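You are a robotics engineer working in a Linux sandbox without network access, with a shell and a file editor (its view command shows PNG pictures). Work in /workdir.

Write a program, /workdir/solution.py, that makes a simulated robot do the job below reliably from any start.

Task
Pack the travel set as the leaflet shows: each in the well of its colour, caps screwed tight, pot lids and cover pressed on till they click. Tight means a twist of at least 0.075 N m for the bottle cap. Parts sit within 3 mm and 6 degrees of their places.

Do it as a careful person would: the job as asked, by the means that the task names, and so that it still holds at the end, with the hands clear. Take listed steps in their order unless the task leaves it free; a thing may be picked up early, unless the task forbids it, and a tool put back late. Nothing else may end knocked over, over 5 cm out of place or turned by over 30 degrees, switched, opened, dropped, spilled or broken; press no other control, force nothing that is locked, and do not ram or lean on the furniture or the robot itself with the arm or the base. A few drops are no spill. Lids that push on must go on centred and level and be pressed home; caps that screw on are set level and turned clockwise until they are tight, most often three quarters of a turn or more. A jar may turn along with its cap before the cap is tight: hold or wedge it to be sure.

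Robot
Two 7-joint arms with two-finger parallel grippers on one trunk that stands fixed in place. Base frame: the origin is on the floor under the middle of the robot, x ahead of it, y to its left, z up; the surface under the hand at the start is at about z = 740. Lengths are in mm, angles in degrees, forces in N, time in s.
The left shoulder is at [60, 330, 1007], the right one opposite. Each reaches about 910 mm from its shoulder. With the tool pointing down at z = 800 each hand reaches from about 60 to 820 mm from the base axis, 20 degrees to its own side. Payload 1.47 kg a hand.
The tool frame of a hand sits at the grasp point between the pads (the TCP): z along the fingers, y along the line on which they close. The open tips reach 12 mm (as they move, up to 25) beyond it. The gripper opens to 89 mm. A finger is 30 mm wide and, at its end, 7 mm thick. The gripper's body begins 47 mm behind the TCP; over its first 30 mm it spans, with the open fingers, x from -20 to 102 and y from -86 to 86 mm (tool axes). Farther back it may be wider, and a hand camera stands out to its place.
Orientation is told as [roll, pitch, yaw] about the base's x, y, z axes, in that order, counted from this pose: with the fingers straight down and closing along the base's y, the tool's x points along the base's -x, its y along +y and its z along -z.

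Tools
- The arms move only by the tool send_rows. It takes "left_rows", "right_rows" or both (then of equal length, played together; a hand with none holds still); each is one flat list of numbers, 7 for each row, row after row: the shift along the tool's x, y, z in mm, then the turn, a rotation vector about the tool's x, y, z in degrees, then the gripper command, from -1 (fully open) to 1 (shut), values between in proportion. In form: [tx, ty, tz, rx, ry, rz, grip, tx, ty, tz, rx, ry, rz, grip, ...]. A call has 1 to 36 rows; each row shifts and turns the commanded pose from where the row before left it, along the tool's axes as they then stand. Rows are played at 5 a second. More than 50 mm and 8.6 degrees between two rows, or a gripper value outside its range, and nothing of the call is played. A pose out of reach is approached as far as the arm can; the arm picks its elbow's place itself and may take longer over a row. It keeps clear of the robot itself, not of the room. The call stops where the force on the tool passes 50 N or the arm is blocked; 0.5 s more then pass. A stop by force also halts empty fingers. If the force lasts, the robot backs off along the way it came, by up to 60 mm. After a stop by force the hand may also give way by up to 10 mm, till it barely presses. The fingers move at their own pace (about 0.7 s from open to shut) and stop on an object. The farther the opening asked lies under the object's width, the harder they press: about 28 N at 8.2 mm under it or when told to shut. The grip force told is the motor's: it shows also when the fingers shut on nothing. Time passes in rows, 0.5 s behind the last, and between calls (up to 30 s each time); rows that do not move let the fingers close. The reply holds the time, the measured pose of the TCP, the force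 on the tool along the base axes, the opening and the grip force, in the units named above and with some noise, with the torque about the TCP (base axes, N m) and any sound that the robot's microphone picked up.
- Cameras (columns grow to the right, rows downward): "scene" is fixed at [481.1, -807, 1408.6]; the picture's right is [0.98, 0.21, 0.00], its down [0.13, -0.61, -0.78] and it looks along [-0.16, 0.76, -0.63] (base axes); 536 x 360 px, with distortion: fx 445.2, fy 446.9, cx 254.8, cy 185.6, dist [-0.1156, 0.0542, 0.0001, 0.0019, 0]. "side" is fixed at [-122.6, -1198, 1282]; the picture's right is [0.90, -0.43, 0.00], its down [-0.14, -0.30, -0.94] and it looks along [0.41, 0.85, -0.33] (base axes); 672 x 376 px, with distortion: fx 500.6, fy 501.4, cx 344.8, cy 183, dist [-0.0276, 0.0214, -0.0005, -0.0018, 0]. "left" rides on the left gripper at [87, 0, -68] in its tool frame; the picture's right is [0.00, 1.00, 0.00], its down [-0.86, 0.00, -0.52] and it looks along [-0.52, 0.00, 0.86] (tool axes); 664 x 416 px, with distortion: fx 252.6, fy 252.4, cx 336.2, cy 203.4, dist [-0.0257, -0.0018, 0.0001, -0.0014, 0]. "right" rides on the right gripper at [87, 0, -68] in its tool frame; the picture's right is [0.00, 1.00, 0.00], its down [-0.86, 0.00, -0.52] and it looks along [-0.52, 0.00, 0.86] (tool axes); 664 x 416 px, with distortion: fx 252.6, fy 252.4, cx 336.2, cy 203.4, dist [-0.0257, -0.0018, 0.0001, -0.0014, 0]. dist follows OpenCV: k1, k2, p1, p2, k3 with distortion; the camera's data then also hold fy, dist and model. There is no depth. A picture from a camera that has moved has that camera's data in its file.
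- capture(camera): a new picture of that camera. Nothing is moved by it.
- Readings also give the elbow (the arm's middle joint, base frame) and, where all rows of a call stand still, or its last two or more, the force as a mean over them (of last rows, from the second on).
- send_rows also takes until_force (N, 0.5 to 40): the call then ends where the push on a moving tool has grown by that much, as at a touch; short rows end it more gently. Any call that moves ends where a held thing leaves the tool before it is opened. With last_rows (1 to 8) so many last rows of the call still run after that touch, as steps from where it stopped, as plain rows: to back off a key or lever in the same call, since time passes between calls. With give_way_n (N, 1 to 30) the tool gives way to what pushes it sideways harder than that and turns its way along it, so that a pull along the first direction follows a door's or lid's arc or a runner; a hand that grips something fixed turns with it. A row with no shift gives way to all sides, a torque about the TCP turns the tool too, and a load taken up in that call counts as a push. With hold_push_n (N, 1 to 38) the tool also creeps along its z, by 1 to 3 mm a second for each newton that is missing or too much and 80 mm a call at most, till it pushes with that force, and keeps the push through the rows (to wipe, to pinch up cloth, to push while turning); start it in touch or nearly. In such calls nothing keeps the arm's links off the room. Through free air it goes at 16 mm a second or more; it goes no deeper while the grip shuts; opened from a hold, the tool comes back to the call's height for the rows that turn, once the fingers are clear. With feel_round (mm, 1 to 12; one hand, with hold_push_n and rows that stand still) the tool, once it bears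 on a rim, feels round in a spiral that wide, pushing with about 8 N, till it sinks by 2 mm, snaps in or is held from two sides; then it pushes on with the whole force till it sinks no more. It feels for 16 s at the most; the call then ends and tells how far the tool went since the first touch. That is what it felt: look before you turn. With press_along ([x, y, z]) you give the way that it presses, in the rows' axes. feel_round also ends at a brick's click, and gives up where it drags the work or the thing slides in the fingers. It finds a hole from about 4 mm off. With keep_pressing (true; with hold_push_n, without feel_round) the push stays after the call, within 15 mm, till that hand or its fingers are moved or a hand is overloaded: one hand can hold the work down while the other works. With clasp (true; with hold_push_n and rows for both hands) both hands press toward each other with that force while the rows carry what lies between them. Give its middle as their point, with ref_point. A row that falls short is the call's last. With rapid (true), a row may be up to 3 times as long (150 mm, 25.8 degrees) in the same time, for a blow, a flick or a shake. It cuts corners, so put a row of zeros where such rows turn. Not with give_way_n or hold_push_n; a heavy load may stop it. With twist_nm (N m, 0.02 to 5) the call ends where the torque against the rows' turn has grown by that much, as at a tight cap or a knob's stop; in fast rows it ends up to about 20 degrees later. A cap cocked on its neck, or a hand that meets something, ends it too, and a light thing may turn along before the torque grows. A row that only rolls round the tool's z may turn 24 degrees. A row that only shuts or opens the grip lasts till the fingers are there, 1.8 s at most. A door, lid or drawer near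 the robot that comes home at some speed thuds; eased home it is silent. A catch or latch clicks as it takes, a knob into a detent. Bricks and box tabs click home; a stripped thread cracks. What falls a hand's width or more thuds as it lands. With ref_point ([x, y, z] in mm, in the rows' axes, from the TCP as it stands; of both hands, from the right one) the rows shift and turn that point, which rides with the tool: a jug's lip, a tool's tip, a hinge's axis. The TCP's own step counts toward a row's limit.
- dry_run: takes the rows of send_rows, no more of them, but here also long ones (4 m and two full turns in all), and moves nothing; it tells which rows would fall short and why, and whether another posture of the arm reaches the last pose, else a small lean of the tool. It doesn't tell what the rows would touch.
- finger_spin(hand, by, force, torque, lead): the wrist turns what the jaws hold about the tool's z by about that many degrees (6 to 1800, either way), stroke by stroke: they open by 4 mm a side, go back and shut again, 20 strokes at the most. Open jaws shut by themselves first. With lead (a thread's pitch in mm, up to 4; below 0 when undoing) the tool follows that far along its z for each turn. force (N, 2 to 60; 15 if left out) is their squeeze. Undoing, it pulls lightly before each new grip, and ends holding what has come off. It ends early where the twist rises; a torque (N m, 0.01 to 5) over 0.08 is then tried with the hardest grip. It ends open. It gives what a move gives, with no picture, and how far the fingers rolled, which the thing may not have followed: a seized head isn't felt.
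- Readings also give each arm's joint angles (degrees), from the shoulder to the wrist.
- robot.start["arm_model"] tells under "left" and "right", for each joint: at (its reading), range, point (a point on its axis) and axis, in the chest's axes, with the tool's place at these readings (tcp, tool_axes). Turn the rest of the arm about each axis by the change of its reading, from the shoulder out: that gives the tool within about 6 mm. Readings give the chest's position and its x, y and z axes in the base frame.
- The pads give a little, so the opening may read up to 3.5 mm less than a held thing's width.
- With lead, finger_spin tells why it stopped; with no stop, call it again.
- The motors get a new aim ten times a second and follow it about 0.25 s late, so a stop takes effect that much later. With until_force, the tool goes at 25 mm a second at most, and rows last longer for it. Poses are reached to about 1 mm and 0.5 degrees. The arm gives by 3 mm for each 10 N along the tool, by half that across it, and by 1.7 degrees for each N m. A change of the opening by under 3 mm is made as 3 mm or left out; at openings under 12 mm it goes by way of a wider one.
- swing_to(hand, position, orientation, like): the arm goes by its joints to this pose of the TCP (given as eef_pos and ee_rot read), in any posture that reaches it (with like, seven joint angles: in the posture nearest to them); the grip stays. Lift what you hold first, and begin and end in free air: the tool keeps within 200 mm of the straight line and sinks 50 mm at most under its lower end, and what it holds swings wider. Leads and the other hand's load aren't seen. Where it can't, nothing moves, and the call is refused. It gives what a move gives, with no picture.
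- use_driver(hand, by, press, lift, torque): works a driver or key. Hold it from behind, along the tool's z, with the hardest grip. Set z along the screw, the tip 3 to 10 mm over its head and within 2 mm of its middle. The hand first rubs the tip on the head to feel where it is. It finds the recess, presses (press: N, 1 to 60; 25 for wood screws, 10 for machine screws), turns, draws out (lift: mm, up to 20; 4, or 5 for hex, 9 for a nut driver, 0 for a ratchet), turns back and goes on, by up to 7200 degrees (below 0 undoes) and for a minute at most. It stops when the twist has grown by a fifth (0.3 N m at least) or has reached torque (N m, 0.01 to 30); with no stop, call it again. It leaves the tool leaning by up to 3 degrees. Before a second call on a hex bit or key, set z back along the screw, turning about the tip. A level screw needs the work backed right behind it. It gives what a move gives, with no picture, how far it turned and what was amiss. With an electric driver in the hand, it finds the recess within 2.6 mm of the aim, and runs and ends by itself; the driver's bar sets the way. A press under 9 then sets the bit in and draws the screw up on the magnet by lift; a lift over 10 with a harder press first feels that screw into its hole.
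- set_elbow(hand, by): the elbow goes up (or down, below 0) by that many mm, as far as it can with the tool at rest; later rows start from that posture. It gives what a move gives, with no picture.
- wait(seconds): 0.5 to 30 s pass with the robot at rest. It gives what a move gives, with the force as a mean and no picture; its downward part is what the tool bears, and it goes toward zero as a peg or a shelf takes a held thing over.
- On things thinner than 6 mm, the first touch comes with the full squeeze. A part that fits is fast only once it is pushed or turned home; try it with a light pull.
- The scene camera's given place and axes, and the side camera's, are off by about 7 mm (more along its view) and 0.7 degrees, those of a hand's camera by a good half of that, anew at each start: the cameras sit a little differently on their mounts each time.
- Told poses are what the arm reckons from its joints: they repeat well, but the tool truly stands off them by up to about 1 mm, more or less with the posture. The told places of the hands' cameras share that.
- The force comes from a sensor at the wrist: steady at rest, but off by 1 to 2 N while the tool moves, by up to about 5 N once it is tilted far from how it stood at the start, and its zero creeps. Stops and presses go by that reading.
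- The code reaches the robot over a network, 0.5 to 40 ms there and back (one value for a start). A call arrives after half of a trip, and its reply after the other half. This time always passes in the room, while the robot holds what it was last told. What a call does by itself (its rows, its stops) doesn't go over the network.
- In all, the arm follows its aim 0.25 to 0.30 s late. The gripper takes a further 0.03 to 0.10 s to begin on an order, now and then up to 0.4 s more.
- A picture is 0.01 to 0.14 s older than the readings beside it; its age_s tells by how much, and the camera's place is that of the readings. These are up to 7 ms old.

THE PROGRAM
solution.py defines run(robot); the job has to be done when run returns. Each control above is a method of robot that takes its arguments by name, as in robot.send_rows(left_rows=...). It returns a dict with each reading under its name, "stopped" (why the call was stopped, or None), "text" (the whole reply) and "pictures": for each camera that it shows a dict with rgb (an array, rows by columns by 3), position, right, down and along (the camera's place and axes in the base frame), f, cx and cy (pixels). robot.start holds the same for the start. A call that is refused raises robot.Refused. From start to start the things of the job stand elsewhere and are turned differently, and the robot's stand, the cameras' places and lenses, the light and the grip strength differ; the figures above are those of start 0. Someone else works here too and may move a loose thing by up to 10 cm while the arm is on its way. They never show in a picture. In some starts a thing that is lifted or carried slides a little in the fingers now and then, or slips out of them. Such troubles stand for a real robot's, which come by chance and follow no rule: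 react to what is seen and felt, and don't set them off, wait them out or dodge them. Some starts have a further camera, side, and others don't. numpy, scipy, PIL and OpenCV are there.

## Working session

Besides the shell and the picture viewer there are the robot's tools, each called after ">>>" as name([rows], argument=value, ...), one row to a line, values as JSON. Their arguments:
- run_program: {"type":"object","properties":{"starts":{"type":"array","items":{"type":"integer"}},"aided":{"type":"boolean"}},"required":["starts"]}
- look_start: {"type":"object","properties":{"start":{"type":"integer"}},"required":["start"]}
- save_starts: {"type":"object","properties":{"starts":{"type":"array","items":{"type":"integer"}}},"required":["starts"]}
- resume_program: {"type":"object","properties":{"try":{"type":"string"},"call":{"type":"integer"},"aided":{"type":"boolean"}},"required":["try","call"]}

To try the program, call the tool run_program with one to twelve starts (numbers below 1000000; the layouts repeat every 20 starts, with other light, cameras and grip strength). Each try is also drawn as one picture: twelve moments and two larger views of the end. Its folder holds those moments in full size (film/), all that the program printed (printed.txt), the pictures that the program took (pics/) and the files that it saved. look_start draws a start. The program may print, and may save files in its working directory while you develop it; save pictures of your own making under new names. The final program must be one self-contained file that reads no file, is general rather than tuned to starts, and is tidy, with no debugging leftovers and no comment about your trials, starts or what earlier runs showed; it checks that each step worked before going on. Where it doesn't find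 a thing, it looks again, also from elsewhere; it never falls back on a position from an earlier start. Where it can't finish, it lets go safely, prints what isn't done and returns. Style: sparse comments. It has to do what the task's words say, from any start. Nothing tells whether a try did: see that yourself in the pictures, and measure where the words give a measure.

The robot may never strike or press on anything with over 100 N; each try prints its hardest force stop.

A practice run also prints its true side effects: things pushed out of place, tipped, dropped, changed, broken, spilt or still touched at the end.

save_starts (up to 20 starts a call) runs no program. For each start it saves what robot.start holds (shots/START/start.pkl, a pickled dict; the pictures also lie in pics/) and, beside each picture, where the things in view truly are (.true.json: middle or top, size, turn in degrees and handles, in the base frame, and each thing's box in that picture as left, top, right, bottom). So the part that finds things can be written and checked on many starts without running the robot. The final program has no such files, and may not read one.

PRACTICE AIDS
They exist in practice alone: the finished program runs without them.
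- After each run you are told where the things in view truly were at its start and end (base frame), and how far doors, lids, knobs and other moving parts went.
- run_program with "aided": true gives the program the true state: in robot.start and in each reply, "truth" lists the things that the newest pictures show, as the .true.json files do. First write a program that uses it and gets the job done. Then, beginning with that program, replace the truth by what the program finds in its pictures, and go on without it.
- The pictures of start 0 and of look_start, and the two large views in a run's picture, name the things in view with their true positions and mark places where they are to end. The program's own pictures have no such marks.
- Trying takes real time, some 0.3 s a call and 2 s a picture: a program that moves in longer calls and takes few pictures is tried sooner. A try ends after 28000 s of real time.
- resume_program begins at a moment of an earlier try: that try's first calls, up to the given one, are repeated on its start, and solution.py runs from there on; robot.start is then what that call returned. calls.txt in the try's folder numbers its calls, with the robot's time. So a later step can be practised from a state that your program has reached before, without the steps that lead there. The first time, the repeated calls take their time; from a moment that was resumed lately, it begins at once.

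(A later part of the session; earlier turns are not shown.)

```bash
cd /workdir && git status --short | head && wc -l src/*.py && cat src/a_geo.py src/c_arm.py
```

```text
   90 src/a_geo.py
  565 src/b_vision.py
  194 src/c_arm.py
  535 src/d_job.py
 1384 total
"""Packs the travel set: bottles, caps, pots, lids and cover, seen through the hand cameras."""
from dataclasses import dataclass
from functools import cached_property

import cv2
import numpy as np
from numpy.linalg import inv, norm
from scipy.spatial import ConvexHull, cKDTree
from scipy.spatial.transform import Rotation

UP = np.array([0.0, 0.0, 1.0])
TABLE = 740.0
FLOOR = TABLE + 6.0
WIDEST = 88.8


# ---- geometry

def pose(place=(0, 0, 0), turn=(0, 0, 0)):
    T = np.eye(4)
    T[:3, :3] = cv2.Rodrigues(np.radians(np.asarray(turn, float)))[0]
    T[:3, 3] = place
    return T


def apply(T, points):
    return np.asarray(points, float) @ T[:3, :3].T + T[:3, 3]


def turn_of(T):
    return Rotation.from_matrix(T[:3, :3]).as_rotvec(degrees=True)


def unit(v):
    return v / (norm(v, axis=-1, keepdims=True) + 1e-12)


def wrap(angle, period=360):
    return (angle + period / 2) % period - period / 2


def between(a, b):
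    return np.degrees(np.arctan2(norm(np.cross(a, b)), np.dot(a, b)))


def swing(a, b):
    """The shortest turn that takes direction a to b."""
    return pose(turn=unit(np.cross(a, b)) * between(a, b))


def standing(place, yaw=0.0, up=UP):
    return pose(place) @ swing(UP, up) @ pose(turn=(0, 0, yaw))


def yaw_of(T):
    level = swing(T[:3, 2], UP) @ T
    return np.degrees(np.arctan2(level[1, 0], level[0, 0]))


def shifted(T, by):
    return pose(by) @ T


def raised(T, z):
    return shifted(T, (0, 0, z - T[2, 3]))


FLIP = np.diag([-1.0, 1.0, -1.0, 1.0])


def tool(place, yaw=0.0, up=UP):
    """A tool pose whose fingers point against up."""
    return standing(place, yaw, up) @ FLIP


def tip_length(opening):
    """How far the finger tips reach beyond the TCP; the fingers swing on 55 mm links."""
    return np.sqrt(55 ** 2 - (opening / 2 - 8.9) ** 2) - 30.0


def solve(residuals, sigmas, scale, rounds=3, x=None):
    """Robust Gauss-Newton fit with a prior of zero on each unknown."""
    sigmas = np.asarray(sigmas, float)
    x = np.zeros(len(sigmas)) if x is None else x
    for i in range(rounds):
        r = residuals(x)
        J = np.stack([(residuals(x + e) - r) / 1e-3 for e in np.eye(len(x)) * 1e-3], 1)
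        w = (1 + (r / scale) ** 2) ** (-2.0 if i else -1.0)
        x = x - np.linalg.solve(J.T @ (J * w[:, None]) + np.diag(sigmas ** -2), J.T @ (w * r) + x / sigmas ** 2)
    return x, residuals(x)


# ---- arms

CLEAR = FLOOR + 100


class Trouble(Exception):
    """A step didn't work; it may be tried again after a new look."""


class Arm:
    def __init__(self, robot, side):
        self.robot, self.side = robot, side
        self.sign = 1 if side == "left" else -1
        self.shoulder = np.array([60.0, 330.0 * self.sign])
        self.camera = Camera()
        self.opening = WIDEST
        self.part = None
        self.in_hand = None
        self.sounds = []
        self.read(robot.start)
        self.aim = self.at

    def read(self, reply):
        self.at = pose(reply[self.side + "_eef_pos"])
        self.at[:3, :3] = Rotation.from_euler("xyz", reply[self.side + "_ee_rot"], degrees=True).as_matrix()
        self.at = self.at @ FLIP
        self.width = reply[self.side + "_grip_width"]
        self.force = np.array(reply[self.side + "_contact_force"])
        self.moment = np.array(reply[self.side + "_moment"])
        self.wrist = reply[self.side + "_joint angles"][6]
        self.sounds += [line for line in reply.get("text", "").splitlines() if line.startswith("heard")]

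    def neutral(self, T):
        """The yaw at which the wrist is in the middle of its range."""
        d = T[:2, 3] - self.shoulder
        return np.degrees(np.arctan2(d[1], d[0])) + 180 * self.sign

    def wrist_at(self, T):
        return wrap(yaw_of(T @ FLIP) - self.neutral(T))

    def path(self, targets, step=45.0, turn=8.0):
        """Poses along straight lines; the hand turns the way round that its wrist allows."""
        poses, A = [], self.aim
        now = self.neutral(A) + self.sign * self.wrist
        yaw = now + wrap(yaw_of(A @ FLIP) - now)
        for B in targets:
            by = self.neutral(B) + self.wrist_at(B) - yaw
            if abs(wrap(by)) < 20:
                by = wrap(by)
            n = int(max(norm(B[:3, 3] - A[:3, 3]) / step, (abs(by) + between(A[:3, 2], B[:3, 2])) / turn)) + 1
            for s in np.arange(1, n + 1) / n:
                mix = A + (B - A) * s
                poses.append(tool(mix[:3, 3], yaw + by * s, -unit(mix[:3, 2])))
            A, yaw = B, yaw + by
        return poses

    def row(self, shift=(0, 0, 0), turn=(0, 0, 0)):
        return [*shift, *turn, float(np.clip(1 - 2 * self.opening / WIDEST, -1, 1))]

    def rows(self, poses):
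        steps = [inv(A) @ B for A, B in zip([self.aim] + poses, poses)]
        return [self.row(D[:3, 3], turn_of(D)) for D in steps]

    def send(self, rows, **options):
        """Plays rows, and tells why they were stopped, if they were."""
        for i in range(0, len(rows), 36):
            reply = self.robot.send_rows(**{self.side + "_rows": np.ravel(rows[i:i + 36]).tolist()}, **options)
            self.read(reply)
            for row in rows[i:i + 36]:
                self.aim = self.aim @ pose(row[:3], row[3:6])
            if reply["stopped"]:
                self.aim = self.at
            if self.part and (self.width < self.held_width - 5 or "left the tool" in (reply["stopped"] or "")):
                part, self.part = self.part, None
                part.T = self.at @ self.in_hand
                raise Trouble(f"the {part} slipped out of the fingers")
            if reply["stopped"]:
                return reply["stopped"]
        return None

    def reaches(self, targets):
        rows = self.rows(self.path(targets, 150, 30))
        reply = self.robot.dry_run(**{self.side + "_rows": np.ravel(rows[:36]).tolist()})
        return "fall short" not in reply["text"]

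    def error(self, T):
        return norm(T[:3, 3] - self.at[:3, 3]), norm(turn_of(inv(self.at) @ T))

    def move(self, *targets, step=45.0, within=2.0):
        """Goes through free air."""
        for _ in range(3):
            stopped = self.send(self.rows(self.path(targets, step)) + [self.row()])
            targets = targets[-1:]
            shift, turn = self.error(targets[0])
            if shift > 2 or turn > 1:
                self.aim = self.at
            if shift < within and turn < 0.6 * within:
                return
            if stopped and norm(self.force) > 5:
                raise Trouble(f"the {self.side} arm was stopped on its way")
        if shift > within + 2 or turn > within + 1:
            raise Trouble(f"the {self.side} arm can't reach its place")

    def feel(self, T, free, beyond=0.0, force=4.0):
        """Comes down on T along the fingers, with care over the last free mm, and goes on till it touches.

        The joints have some play, so the aim is corrected on the way. Tells how much of the way was left.
        """
        bias = np.zeros(3)
        for height in (free + 10, free + 6, free + 3, free):
            self.send(self.rows(self.path([shifted(T @ pose((0, 0, -height)), bias)], 25)) + [self.row()])
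            off = apply(inv(T), self.at[:3, 3])
            if norm(off[:2]) > 4 or off[2] < -height - 4:
                raise Trouble(f"the {self.side} arm was stopped on its way")
            if norm(off[:2]) > 0.3:
                bias -= 0.6 * T[:3, :2] @ off[:2]
        self.send(self.rows(self.path([shifted(T @ pose((0, 0, beyond)), bias)], 2.5)), until_force=force)
        return -apply(inv(T), self.at[:3, 3])[2]

    def grip(self, opening):
        self.opening = min(opening, WIDEST)
        self.send([self.row()])

    def take(self, part, width):
        self.grip(0)
        if abs(self.width - width + 1) > 4:
            raise Trouble(f"the fingers missed the {part}")
        self.part, self.held_width = part, self.width
        self.in_hand = inv(self.at) @ part.T
        self.in_hand[1, 3] -= part.shape.middle(self.in_hand)[1]

    def release(self, margin=5):
        if self.part:
            self.part.T = self.at @ self.in_hand
        self.part = None
        self.grip(self.width + 2 * margin)

    def relax(self):
        """Takes the push off the tool."""
        for _ in range(5):
            if self.force[2] < 1.5:
                break
            self.send([self.row((0, 0, -0.4 * self.force[2] - 0.3)), self.row(), self.row()])
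        self.aim = self.at

    def over(self, T):
        """The pose over T at which the hand and its load are above everything on the table."""
        lowest = apply(T, np.vstack(hand_pieces(self.width)))[:, 2].min()
        if self.part:
            lowest = min(lowest, self.part.shape.lowest(T @ self.in_hand))
        return shifted(T, (0, 0, max(CLEAR - lowest, 0)))

    def route(self, T):
        return [self.over(self.aim), self.over(T)]

    def travel(self, T, within=2.0):
        self.move(*self.route(T), within=within)

    def rise(self):
        self.move(self.over(self.aim), step=25, within=5)

    def park(self):
        rest = tool((310, 480 * self.sign, 1020), 200 * self.sign)
        if self.error(rest)[0] > 20:
            self.travel(rest, 10)

    def view(self, reply):
        return View(reply["pictures"][self.side], self.camera, self.at, self.width)

    def look(self):
        reply = self.robot.capture(camera=self.side)
        return self.view(reply)

    def look_from(self, T):
        """A view from there, in a list; the list is empty where the arm can't go there."""
        if not self.reaches(self.route(T)):
            return []
        self.travel(T, 12)
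        return [self.look()]


def hand_gap(hand, opening, points):
    """How far the hand stays from the points."""
    half, tip = opening / 2, tip_length(opening)
    p = apply(inv(hand), points[norm(points - hand[:3, 3], axis=1) < 220])
    blocks = [(-15, 15, half + 7, tip), (-15, 15, half + 13, tip - 8), (-20, 20, half + 25, tip - 36),
              (-20, 20, half + 43, tip - 52), (-37, 105, 55, -47), (-62, 0, 20, -72)]
    gap = 50.0
    for back, front, side, end in blocks:
        out = np.c_[np.maximum(back - p[:, 0], p[:, 0] - front), abs(p[:, 1]) - side, p[:, 2] - end]
        gap = min(gap, np.min(norm(np.maximum(out, 0), axis=1) + np.minimum(out.max(1), 0), initial=gap))
    return gapbash: git: command not found
```

```bash
cd /workdir && cat src/d_job.py
```

```text
# ---- the job

@dataclass(eq=False)
class Part:
    shape: Shape
    colour: str = None
    well: int = 0
    base: "Part" = None
    T: np.ndarray = None
    stage: int = 0

    def __str__(self):
        return f"{self.colour} {self.shape.name}" if self.colour else self.shape.name


LOOSE_STAGE, SET, DONE = range(3)

# over the part's underside: where the finger tips hold it; over the case's: where it rests when set down,
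# where it ends up, and where it is stopped if it misses
GRIP_HEIGHT = {BOTTLE: 32, POT: 15, CAP: 5, LID: 2.5, COVER: 56}
SET_HEIGHT = {BOTTLE: 6, POT: 6, CAP: 68, LID: 35.2, COVER: 14}
HOME_HEIGHT = {BOTTLE: 6, POT: 6, CAP: 62.3, LID: 34, COVER: 6.5}
MISS_HEIGHT = {BOTTLE: 24, POT: 24, CAP: 74, LID: 41, COVER: 24}
TIGHT = 0.11


def leaning(T):
    return between(T[:3, 2], UP)


class Job:
    def __init__(self, robot):
        self.arms = [Arm(robot, "left"), Arm(robot, "right")]
        self.first_views = [arm.view(robot.start) for arm in self.arms if arm.side in robot.start["pictures"]]
        self.case = self.board = None
        self.cover = Part(COVER)
        self.parts = []

    # what is where

    def seat(self, part, heights):
        return self.case @ pose((part.well * WELL_PITCH, 0, heights[part.shape]))

    def where(self, part):
        if part.stage == LOOSE_STAGE:
            return part.T
        return self.seat(part, SET_HEIGHT if part.stage == SET else HOME_HEIGHT)

    def things(self, but=(), cover=False):
        parts = [p for p in self.parts + [self.cover] * cover if p not in but and p.T is not None]
        held = {arm.part: arm.at @ arm.in_hand for arm in self.arms if arm.part}
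        return [(p.shape, held[p] if p in held else self.where(p)) for p in parts]

    def obstacles(self, part):
        things = self.things([part], cover=True) + [(CASE, self.case)]
        rise = np.arange(0, 270, 8.0)
        leaflet = [[self.board[0, 3] + 165 + z * 0.72, self.board[1, 3] + y, TABLE + z]
                   for z in rise for y in range(-330, 331, 10)]
        return np.vstack([apply(T, shape.skin) for shape, T in things] + [leaflet])

    def ground(self, points):
        local = abs(apply(inv(self.board), points))
        return np.where((local[..., 0] < 152) & (local[..., 1] < 147), FLOOR, TABLE)

    def other(self, arm):
        return self.arms[arm is self.arms[0]]

    def overview(self, yaws=(100, 180, 270), shift=0):
        views = []
        for arm in self.arms:
            arm.travel(tool((400 + shift, 190 * arm.sign - 40, 1040), yaws[0] * arm.sign), 12)
        for arm in self.arms:
            for yaw in yaws:
                views += arm.look_from(tool((400 + shift, 190 * arm.sign - 40, 1040), yaw * arm.sign))
        return views

    def close_views(self, arm, middle, slants=((270, 20), (180, 10), (90, 20), (90, -20)), distance=230):
        self.other(arm).park()
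        views = []
        for yaw, pitch in slants:
            turn = pose(turn=(0, 0, yaw * arm.sign)) @ pose(turn=(0, pitch, 0)) @ FLIP
            views += arm.look_from(shifted(turn, middle - apply(turn, (87 - 0.33 * distance, 0, 0.94 * distance - 68))))
        return views

    def set_up(self):
        for shift in (0, 80, -60):
            views = self.first_views + self.overview(shift=shift)
            found = find_case(views)
            if found.score > 0.15:
                break
        else:
            raise Trouble("the case wasn't found")
        self.first_views = []
        for arm in self.arms:
            close = self.close_views(arm, apply(found.T, (0, 0, 24)))
            own = [v for v in views if v.camera is arm.camera] + close
            fitted = calibrate(arm.camera, own, found.T)
            if not fitted.good:
                fitted = calibrate(arm.camera, close, find_case(close).T)
            if not fitted.good:
                raise Trouble("the case couldn't be measured")
            balance(arm.camera, own, fitted.T)
            views += close
        self.case = fitted.T
        self.board = find_board(views).T
        colours = well_colours(views, self.case)
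        if len(set(colours)) < 5:
            raise Trouble("the wells' colours couldn't be told")
        for shape, top, wells in ((BOTTLE, CAP, (-2, 0, 2)), (POT, LID, (-1, 1))):
            bases = [Part(shape, colours[i + 2], i) for i in wells]
            self.parts += bases + [Part(top, p.colour, p.well, p) for p in bases]
        self.find_loose(views)

    def find_loose(self, views):
        self.views = views
        taken = [(CASE, self.case)]
        for part in self.parts:
            if part.stage == LOOSE_STAGE and not any(arm.part is part for arm in self.arms):
                base = [(part.base.shape, part.base.T)] if part.base and part.base.T is not None else []
                found = find_part(views, part.shape, part.colour, taken + base)
                part.T = found.T if found.good else None
        if self.cover.stage == LOOSE_STAGE and not any(arm.part is self.cover for arm in self.arms):
            found = find_cover(views)
            self.cover.T = found.T if found.score > 0.4 else None

    def survey(self, attempt=0):
        views = self.overview(((100, 180, 270), (290, 210, 130, 50))[attempt % 2], (0, 70, -70)[attempt % 3])
        self.measure_case(views)
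        self.find_loose(views)

    def packed(self):
        """What stands in each filled well, as one shape, with its colour and its pose in the case."""
        stacks = {}
        for part in self.parts:
            if part.stage != LOOSE_STAGE:
                base = inv(self.case) @ self.where(part.base or part)
                height = self.where(part)[2, 3] - (self.case @ base)[2, 3]
                shape = stacked(part.base.shape, part.shape, height) if part.base else part.shape
                stacks[part.well] = (shape, part.colour, base)
        return list(stacks.values())

    def measure_case(self, views, search=True):
        others = self.things([p for p in self.parts if p.stage != LOOSE_STAGE])
        fits = [fit(CASE, None, views, self.case, [5, 5, 0.03, 0.01, 0.01, 3], reaches, others, riders=self.packed())
                for reaches in ((2.5, 2, 1.5), (8, 5, 3, 1.5))]
        found = max(fits, key=lambda f: f.score)
        if not found.good and search:
            found = find_case(views)
            flipped = found.T @ pose(turn=(0, 0, 180))
            known, self.case = self.case, min((found.T, flipped), key=lambda T: between(T[:3, 0], self.case[:3, 0]))
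            if self.measure_case(views, False):
                return True
            self.case = known
            return False
        if found.good:
            self.case = raised(found.T, FLOOR)
        return found.good

    def see_case(self, arm, hand_of):
        """Takes the hand over the case, following the case if that was moved. Gives the view from there."""
        self.other(arm).park()
        for _ in range(4):
            arm.travel(hand_of())
            view = arm.look()
            if self.measure_case([view], False):
                return view
            high = shifted(arm.at, (0, 0, 120))
            views = arm.look_from(high) + arm.look_from(tool(high[:3, 3], arm.neutral(high)))
            if not self.measure_case(views):
                self.measure_case(self.overview())
                self.other(arm).park()
        raise Trouble("the case was lost from view")

    # taking

    def grasps(self, part):
        """Ways to take an upright part, the best first: the arm, its pose, the part's width and the opening."""
        shape, T = part.shape, part.T
        up = T[:3, 2] if leaning(T) > 6 else UP
        centre = shape.middle(T) - up * shape.height / 2
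        obstacles, options = self.obstacles(part), []
        for turn in range(0, 360, {BOTTLE: 90, COVER: 180}.get(shape, 15)):
            width = 30 if shape is BOTTLE and turn % 180 else shape.width
            frame = standing(centre, yaw_of(T) + turn, up)
            hand = frame @ pose((-32 if shape is COVER else 0, 0, GRIP_HEIGHT[shape] + tip_length(width))) @ FLIP
            for margin in (7, 4):
                half = width / 2
                tips = apply(hand, box((-15, 0, 15), (-half - margin - 7, -half, half, half + margin + 7),
                                       (tip_length(width),)))
                lift = max(np.max(self.ground(tips) + 1.5 - tips[:, 2]), 0)
                lifted = hand @ pose((0, 0, -lift))
                gap = hand_gap(lifted, width + 2 * margin, obstacles)
                for arm in self.arms:
                    wrist, far = abs(arm.wrist_at(hand)), norm(hand[:2, 3] - arm.shoulder)
                    cost = 2 * lift - min(gap, 8) - margin / 2 + wrist / 60 + max(wrist - 130, 0) / 3 + far / 100
                    if gap > 0.5 and wrist < 165:
                        options.append((cost, arm, lifted, width, width + 2 * margin))
        return [option[1:] for option in sorted(options, key=lambda option: option[0])]

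    def choose(self, options):
        refused = {arm: [] for arm in self.arms}
        for option in options:
            arm, hand = option[:2]
            if len(refused[arm]) < 8 and all(norm(turn_of(inv(T) @ hand)) > 25 for T in refused[arm]):
                self.other(arm).park()
                if arm.reaches(arm.route(self.above(hand)) + [hand]):
                    return option
                refused[arm].append(hand)
        raise Trouble("no hand can get at it")

    @staticmethod
    def above(hand):
        return hand @ pose((0, 0, -45))

    def recheck(self, part, view):
        """Refines a loose part's pose with a close view; false if it isn't there any more."""
        others = self.things([part])
        sigmas = [4, 4, 0.3, 0.3, 0.3, 4]
        near = fit(part.shape, part.colour, [view], part.T, sigmas, (5, 3, 2), others)
        if near.score < 0.55 or near.count < 20:
            return False
        both = fit(part.shape, part.colour, self.views + [view] * 3, near.T, [3, 3, 2, 10, 10, 5], (3, 2))
        agree = norm(part.shape.middle(both.T) - part.shape.middle(near.T)) < 2 and both.good
        part.T = both.T if agree else near.T
        return True

    def pick(self, part):
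        arm, hand, width, opening = self.choose(self.grasps(part))
        arm.opening = WIDEST
        arm.travel(self.above(hand))
        if not self.recheck(part, arm.look()):
            raise Trouble(f"the {part} isn't where it was")
        options = [o for o in self.grasps(part) if o[0] is arm and norm(turn_of(inv(o[1]) @ hand)) < 14]
        if not options:
            raise Trouble(f"there is no room round the {part}")
        _, hand, width, opening = options[0]
        arm.opening = opening
        if arm.feel(hand, part.shape.height - GRIP_HEIGHT[part.shape] + 4) > 2.5:
            raise Trouble(f"the fingers met something at the {part}")
        if part.shape in (POT, CAP, LID):
            part.T = standing(part.T[:3, 3], yaw_of(hand @ FLIP), part.T[:3, 2])
        arm.take(part, width)
        self.level_in_hand(arm)
        self.learn_hold(arm)
        arm.move(shifted(arm.aim, (0, 0, 20)), step=10)
        return arm

    @staticmethod
    def level_in_hand(arm):
        """The flat pads turn what they hold so that it lies along them."""
        shape, T = arm.part.shape, arm.in_hand
        middle = shape.middle(T)
        up = unit(T[:3, 2] * [1, 0, 1])
        side = np.array([0.0, 1.0, 0.0])
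        axes = np.stack([np.cross(side, up), side, up], 1)
        quarter = round(turn_of(np.block([[axes.T @ T[:3, :3], np.zeros((3, 1))], [np.zeros(3), 1]]))[2] / 90) * 90
        frame = pose(middle)
        frame[:3, :3] = axes
        arm.in_hand = frame @ pose((0, 0, -shape.height / 2), (0, 0, quarter))

    # setting down

    @staticmethod
    def learn_hold(arm):
        """Notes how the part appears in the fingers before it is lifted."""
        part = arm.part
        found = fit(part.shape, part.colour, [arm.look()], arm.at @ arm.in_hand, [3, 0.15, 2, 0.1, 0.3, 0.1],
                    (3, 2, 1), axes=arm.at)
        arm.seen_in_hand = inv(arm.at) @ found.T if found.good else arm.in_hand
        if norm(part.shape.middle(arm.seen_in_hand) - part.shape.middle(arm.in_hand)) > 3:
            arm.in_hand = arm.seen_in_hand

    @staticmethod
    def check_hold(arm, view):
        """Measures how the part lies in the fingers; it may have slid."""
        part, seen = arm.part, arm.at @ arm.seen_in_hand
        found = fit(part.shape, part.colour, [view], seen, [3, 0.15, 2, 0.1, 0.3, 0.1], (2, 1, 1), axes=arm.at)
        if found.score > 0.75 and norm(found.T[:3, 3] - seen[:3, 3]) < 1.2:
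            return True
        starts = [shifted(seen, arm.at[:3, :3] @ (x, 0, z)) for x, z in ((0, 0), (6, 0), (-6, 0), (0, 6), (0, -6))]
        free = max((fit(part.shape, part.colour, [view], T, [8, 0.15, 8, 0.1, 12, 0.1], (8, 5, 3, 2, 1), axes=arm.at)
                    for T in starts), key=lambda f: f.score)
        found = free if free.score > found.score + 0.08 else found
        if found.score > 0.5:
            moved = inv(arm.at) @ found.T @ inv(arm.seen_in_hand)
            arm.in_hand, arm.seen_in_hand = moved @ arm.in_hand, moved @ arm.seen_in_hand
        return found.score > 0.5

    def hand_for(self, arm, seat):
        hands = [seat @ pose(turn=(0, 0, turn)) @ inv(arm.in_hand) for turn in (0, 180)]
        return min(hands, key=lambda T: abs(arm.wrist_at(T)))

    def base_offset(self, part, view):
        """How far the bottle or pot stands from the middle of its well."""
        if not part.base:
            return np.zeros(3)
        home = self.where(part.base)
        found = fit(part.base.shape, part.colour, [view], home, [1, 1, 0.05, 0.05, 0.05, 0.5], (3, 2),
                    self.things([part.base]), sunk=22)
        offset = (found.T - home)[:3, 3] * [1, 1, 0]
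        return np.clip(offset, -0.8, 0.8) if found.good else np.zeros(3)

    def put_in(self, arm, part):
        shape = part.shape
        depth = MISS_HEIGHT[shape] - SET_HEIGHT[shape]
        for nudge in np.vstack([np.zeros((2, 3)), ring(1.5, 0, 4), ring(3, 0, 4)]):
            view = self.see_case(arm, lambda: self.hand_for(arm, self.seat(part, SET_HEIGHT)))
            self.check_hold(arm, view)
            hand = self.hand_for(arm, shifted(self.seat(part, SET_HEIGHT), self.base_offset(part, view) + nudge))
            tips = apply(hand, np.vstack(hand_pieces(arm.width)))[:, 2].min()
            short = max(self.case[2, 3] + 25.2 - tips, -2)
            arm.move(arm.over(hand))
            arm.feel(hand, depth + 4, -short)
            left = arm.at[2, 3] - hand[2, 3]
            if left < depth - (3 if shape is not POT else 5):
                arm.release()
                part.stage = SET if shape in (CAP, LID, COVER) else DONE
                arm.rise()
                return
        raise Trouble(f"the {part} doesn't go in")

    def confirm(self, arm, part):
        """Looks whether the part sits in its place."""
        view = arm.look()
        self.measure_case([view], False)
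        seat = self.where(part)
        found = fit(part.shape, part.colour, [view], seat, [3, 3, 1, 4, 4, 3], (4, 3, 2), self.things([part]),
                    sunk=22 if part.shape in (BOTTLE, POT) else 0)
        return found

    # closing

    def screw(self, arm, cap):
        self.see_case(arm, lambda: self.hand_at(arm, self.seat(cap, SET_HEIGHT), GRIP_HEIGHT[CAP] + 1, 25, 110))
        sunk = 0.0
        for stroke in range(7):
            hand = self.hand_at(arm, self.seat(cap, SET_HEIGHT), GRIP_HEIGHT[CAP] + 1 - sunk, 25, 110)
            arm.opening = 35
            if stroke:
                hand[:2, 3] = axis
                arm.move(hand)
            elif arm.feel(hand, 15) > 2.5:
                raise Trouble(f"the fingers met something at the {cap}")
            axis = hand[:2, 3].copy()
            arm.grip(0)
            if abs(arm.width - 24) > 3.5:
                raise Trouble(f"the fingers missed the {cap}")
            zero, before = arm.moment[2], arm.wrist
            arm.send([arm.row()] * 2, hold_push_n=8)
            stopped = arm.send([arm.row(turn=(0, 0, 10))] * 22, hold_push_n=8, twist_nm=0.04)
            sunk = min(sunk + abs(arm.wrist - before) / 120, 5.7)
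            tight = bool(stopped) and self.tighten(arm, zero)
            arm.relax()
            arm.grip(35)
            if tight:
                arm.rise()
                cap.stage = DONE
                return
        raise Trouble(f"the {cap} doesn't get tight")

    @staticmethod
    def tighten(arm, zero):
        slack = 0
        while slack < 5 and -arm.sign * arm.wrist < 160:
            twist = arm.moment[2] - zero
            slack = slack + 1 if twist < 0.035 else 0
            arm.send([arm.row(turn=(0, 0, 1.5 if twist > 0.06 else 4))] + [arm.row()] * 3, hold_push_n=12)
            if arm.moment[2] - zero > TIGHT:
                arm.send([arm.row()] * 3, hold_push_n=12)
                if arm.moment[2] - zero > TIGHT - 0.01:
                    return True
        return False

    @staticmethod
    def hand_at(arm, T, height, opening, wrist):
        place = apply(T, (0, 0, height + tip_length(opening)))
        return tool(place, arm.neutral(pose(place)) + wrist)

    def press(self, arm, part):
        shape = part.shape
        opening = 12 if shape is LID else 30
        top = self.seat(part, HOME_HEIGHT) @ pose((0, 0, shape.height + tip_length(opening)))
        hand = min((top @ pose(turn=(0, 0, turn)) @ FLIP for turn in (0, 180)), key=lambda T: abs(arm.wrist_at(T)))
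        arm.opening = opening
        arm.travel(shifted(hand, (0, 0, 30)))
        arm.feel(hand, MISS_HEIGHT[shape] - HOME_HEIGHT[shape] + 3, 3, 3)
        zero = arm.force[2]
        for _ in range(30):
            if any("snap" in s or "click" in s for s in arm.sounds) and arm.at[2, 3] - hand[2, 3] < 2:
                part.stage = DONE
                break
            if arm.force[2] - zero > 34:
                break
            back = inv(arm.at) @ raised(hand, arm.at[2, 3])
            arm.send([arm.row(back[:3, 3] * 0.7 + [0, 0, 2], turn_of(back) * 0.5), arm.row(), arm.row()])
        arm.relax()
        arm.rise()
        if part.stage != DONE:
            raise Trouble(f"the {part} doesn't click")

    # the cover

    def study_cover(self):
        middle = COVER.middle(self.cover.T)
        arm = min(self.arms, key=lambda a: norm(middle[:2] - a.shoulder))
        arm.opening = WIDEST
        views = self.close_views(arm, middle, ((90, 10), (180, 0), (270, 10), (20, -10)), 300)
        found = find_cover(views)
        if not found.good:
            raise Trouble("the cover couldn't be measured")
        self.views = views
        self.measure_case(views)
        self.cover.T = closed_end_first(views, found.T) if leaning(found.T) > 45 else found.T

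    def free_spot(self, part, yaw):
        """An upright pose on the board, well away from the other things."""
        points = cKDTree(self.obstacles(part)[:, :2])
        outline = part.shape.skin[part.shape.skin[:, 2] < 5][::3]
        best, least = None, np.inf
        for spot in apply(self.board, box(np.arange(-130, 131, 10), np.arange(-130, 131, 10), (6,))):
            T = standing(spot, yaw)
            foot = apply(T, outline)
            room = points.query(foot[:, :2])[0].min()
            edge = (np.array([150, 145]) - abs(apply(inv(self.board), foot)[:, :2])).min()
            cost = -min(room, 45) - 3 * min(edge, 10) + norm(spot[:2] - (370, self.board[1, 3])) / 20
            if cost < least:
                best, least = T, cost
        return best

    def set_aside(self, arm):
        """Stands what the hand holds on a free spot."""
        part = arm.part
        hand = self.hand_for(arm, self.free_spot(part, yaw_of(self.board)))
        self.other(arm).park()
        arm.travel(hand)
        self.check_hold(arm, arm.look())
        hand = self.hand_for(arm, self.free_spot(part, yaw_of(self.board)))
        arm.feel(hand, 12, 8)
        arm.release()
        arm.rise()

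    def hand_over_cover(self):
        """Turns the cover by a quarter: one hand lifts it by its sides, the other takes it by what is to be up."""
        cover, T = self.cover, self.cover.T
        obstacles, options = self.obstacles(cover), []
        for arm in self.arms:
            heading = np.degrees(np.arctan2(T[1, 2], T[0, 2])) - 90 * arm.sign
            hand = tool(COVER.middle(T) + (0, 0, 26), heading) @ pose((60, 0, 0))
            if hand_gap(hand, WIDEST, obstacles) > 0:
                options.append((arm, hand))
        giver, hand = self.choose(sorted(options, key=lambda o: abs(o[0].wrist_at(o[1]))))
        taker = self.other(giver)
        giver.opening = WIDEST
        giver.travel(self.above(hand))
        if not self.recheck(cover, giver.look()) or norm(COVER.middle(cover.T) - COVER.middle(T)) > 3:
            raise Trouble("the cover isn't where it was")
        if giver.feel(hand, 24) > 4:
            raise Trouble("the fingers met something at the cover")
        giver.take(cover, 81)
        meeting = np.array([400.0, -20.0, 930.0])
        slant = pose(turn=(-45 * giver.sign, 0, 0))
        offer = shifted(slant @ tool((0, 0, 0), 180), meeting) @ pose((60, 0, -26))
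        giver.move(shifted(giver.aim, (0, 0, 30)), step=10)
        giver.move(raised(giver.aim, 940), tool(meeting + (60, 0, 10), 180), offer)
        fetch = shifted(inv(slant) @ tool((0, 0, 0), 180), meeting) @ pose((0, 0, -37))
        taker.opening = 78
        taker.move(tool((400, 260 * taker.sign, 1040), 180), fetch @ pose((0, 0, -90)))
        cover.T = giver.at @ giver.in_hand
        if taker.feel(fetch, 30) > 6:
            raise Trouble("the fingers met something at the cover")
        taker.take(cover, 58)
        self.level_in_hand(taker)
        giver.release(20)
        giver.move(giver.aim @ pose((0, 0, -75)), step=15)
        giver.move(tool((400, 280 * giver.sign, 1020), 180))
        taker.move(tool(meeting + (0, 0, 30), 180))
        taker.seen_in_hand = taker.in_hand
        self.set_aside(taker)

    # the whole

    def pack(self, part):
        if part.T is None:
            raise Trouble(f"the {part} wasn't found")
        if part is self.cover:
            self.study_cover()
            if leaning(part.T) > 45:
                self.hand_over_cover()
                self.study_cover()
        arm = self.pick(part)
        arm.sounds.clear()
        self.put_in(arm, part)
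        self.confirm(arm, part)
        if part.shape is CAP:
            self.screw(arm, part)
            self.confirm(arm, part)
        elif part.shape in (LID, COVER):
            self.press(arm, part)
            self.confirm(arm, part)

    def let_go(self):
        for arm in self.arms:
            arm.relax()
            if not arm.part:
                arm.grip(max(arm.opening, arm.width + 10))
            arm.rise()
        for arm in self.arms:
            if arm.part:
                self.set_aside(arm)

    def work(self):
        self.set_up()
        for part in self.parts + [self.cover]:
            for attempt in range(3):
                try:
                    self.pack(part)
                    break
                except Trouble as trouble:
                    print(trouble)
                    self.let_go()
                    self.survey(attempt)
            else:
                raise Trouble(f"gave up on the {part}")


def run(robot):
    job = Job(robot)
    try:
        job.work()
    except (Trouble, robot.Refused) as trouble:
        print("Not done:", trouble)
    for arm in job.arms:
        arm.park()
```

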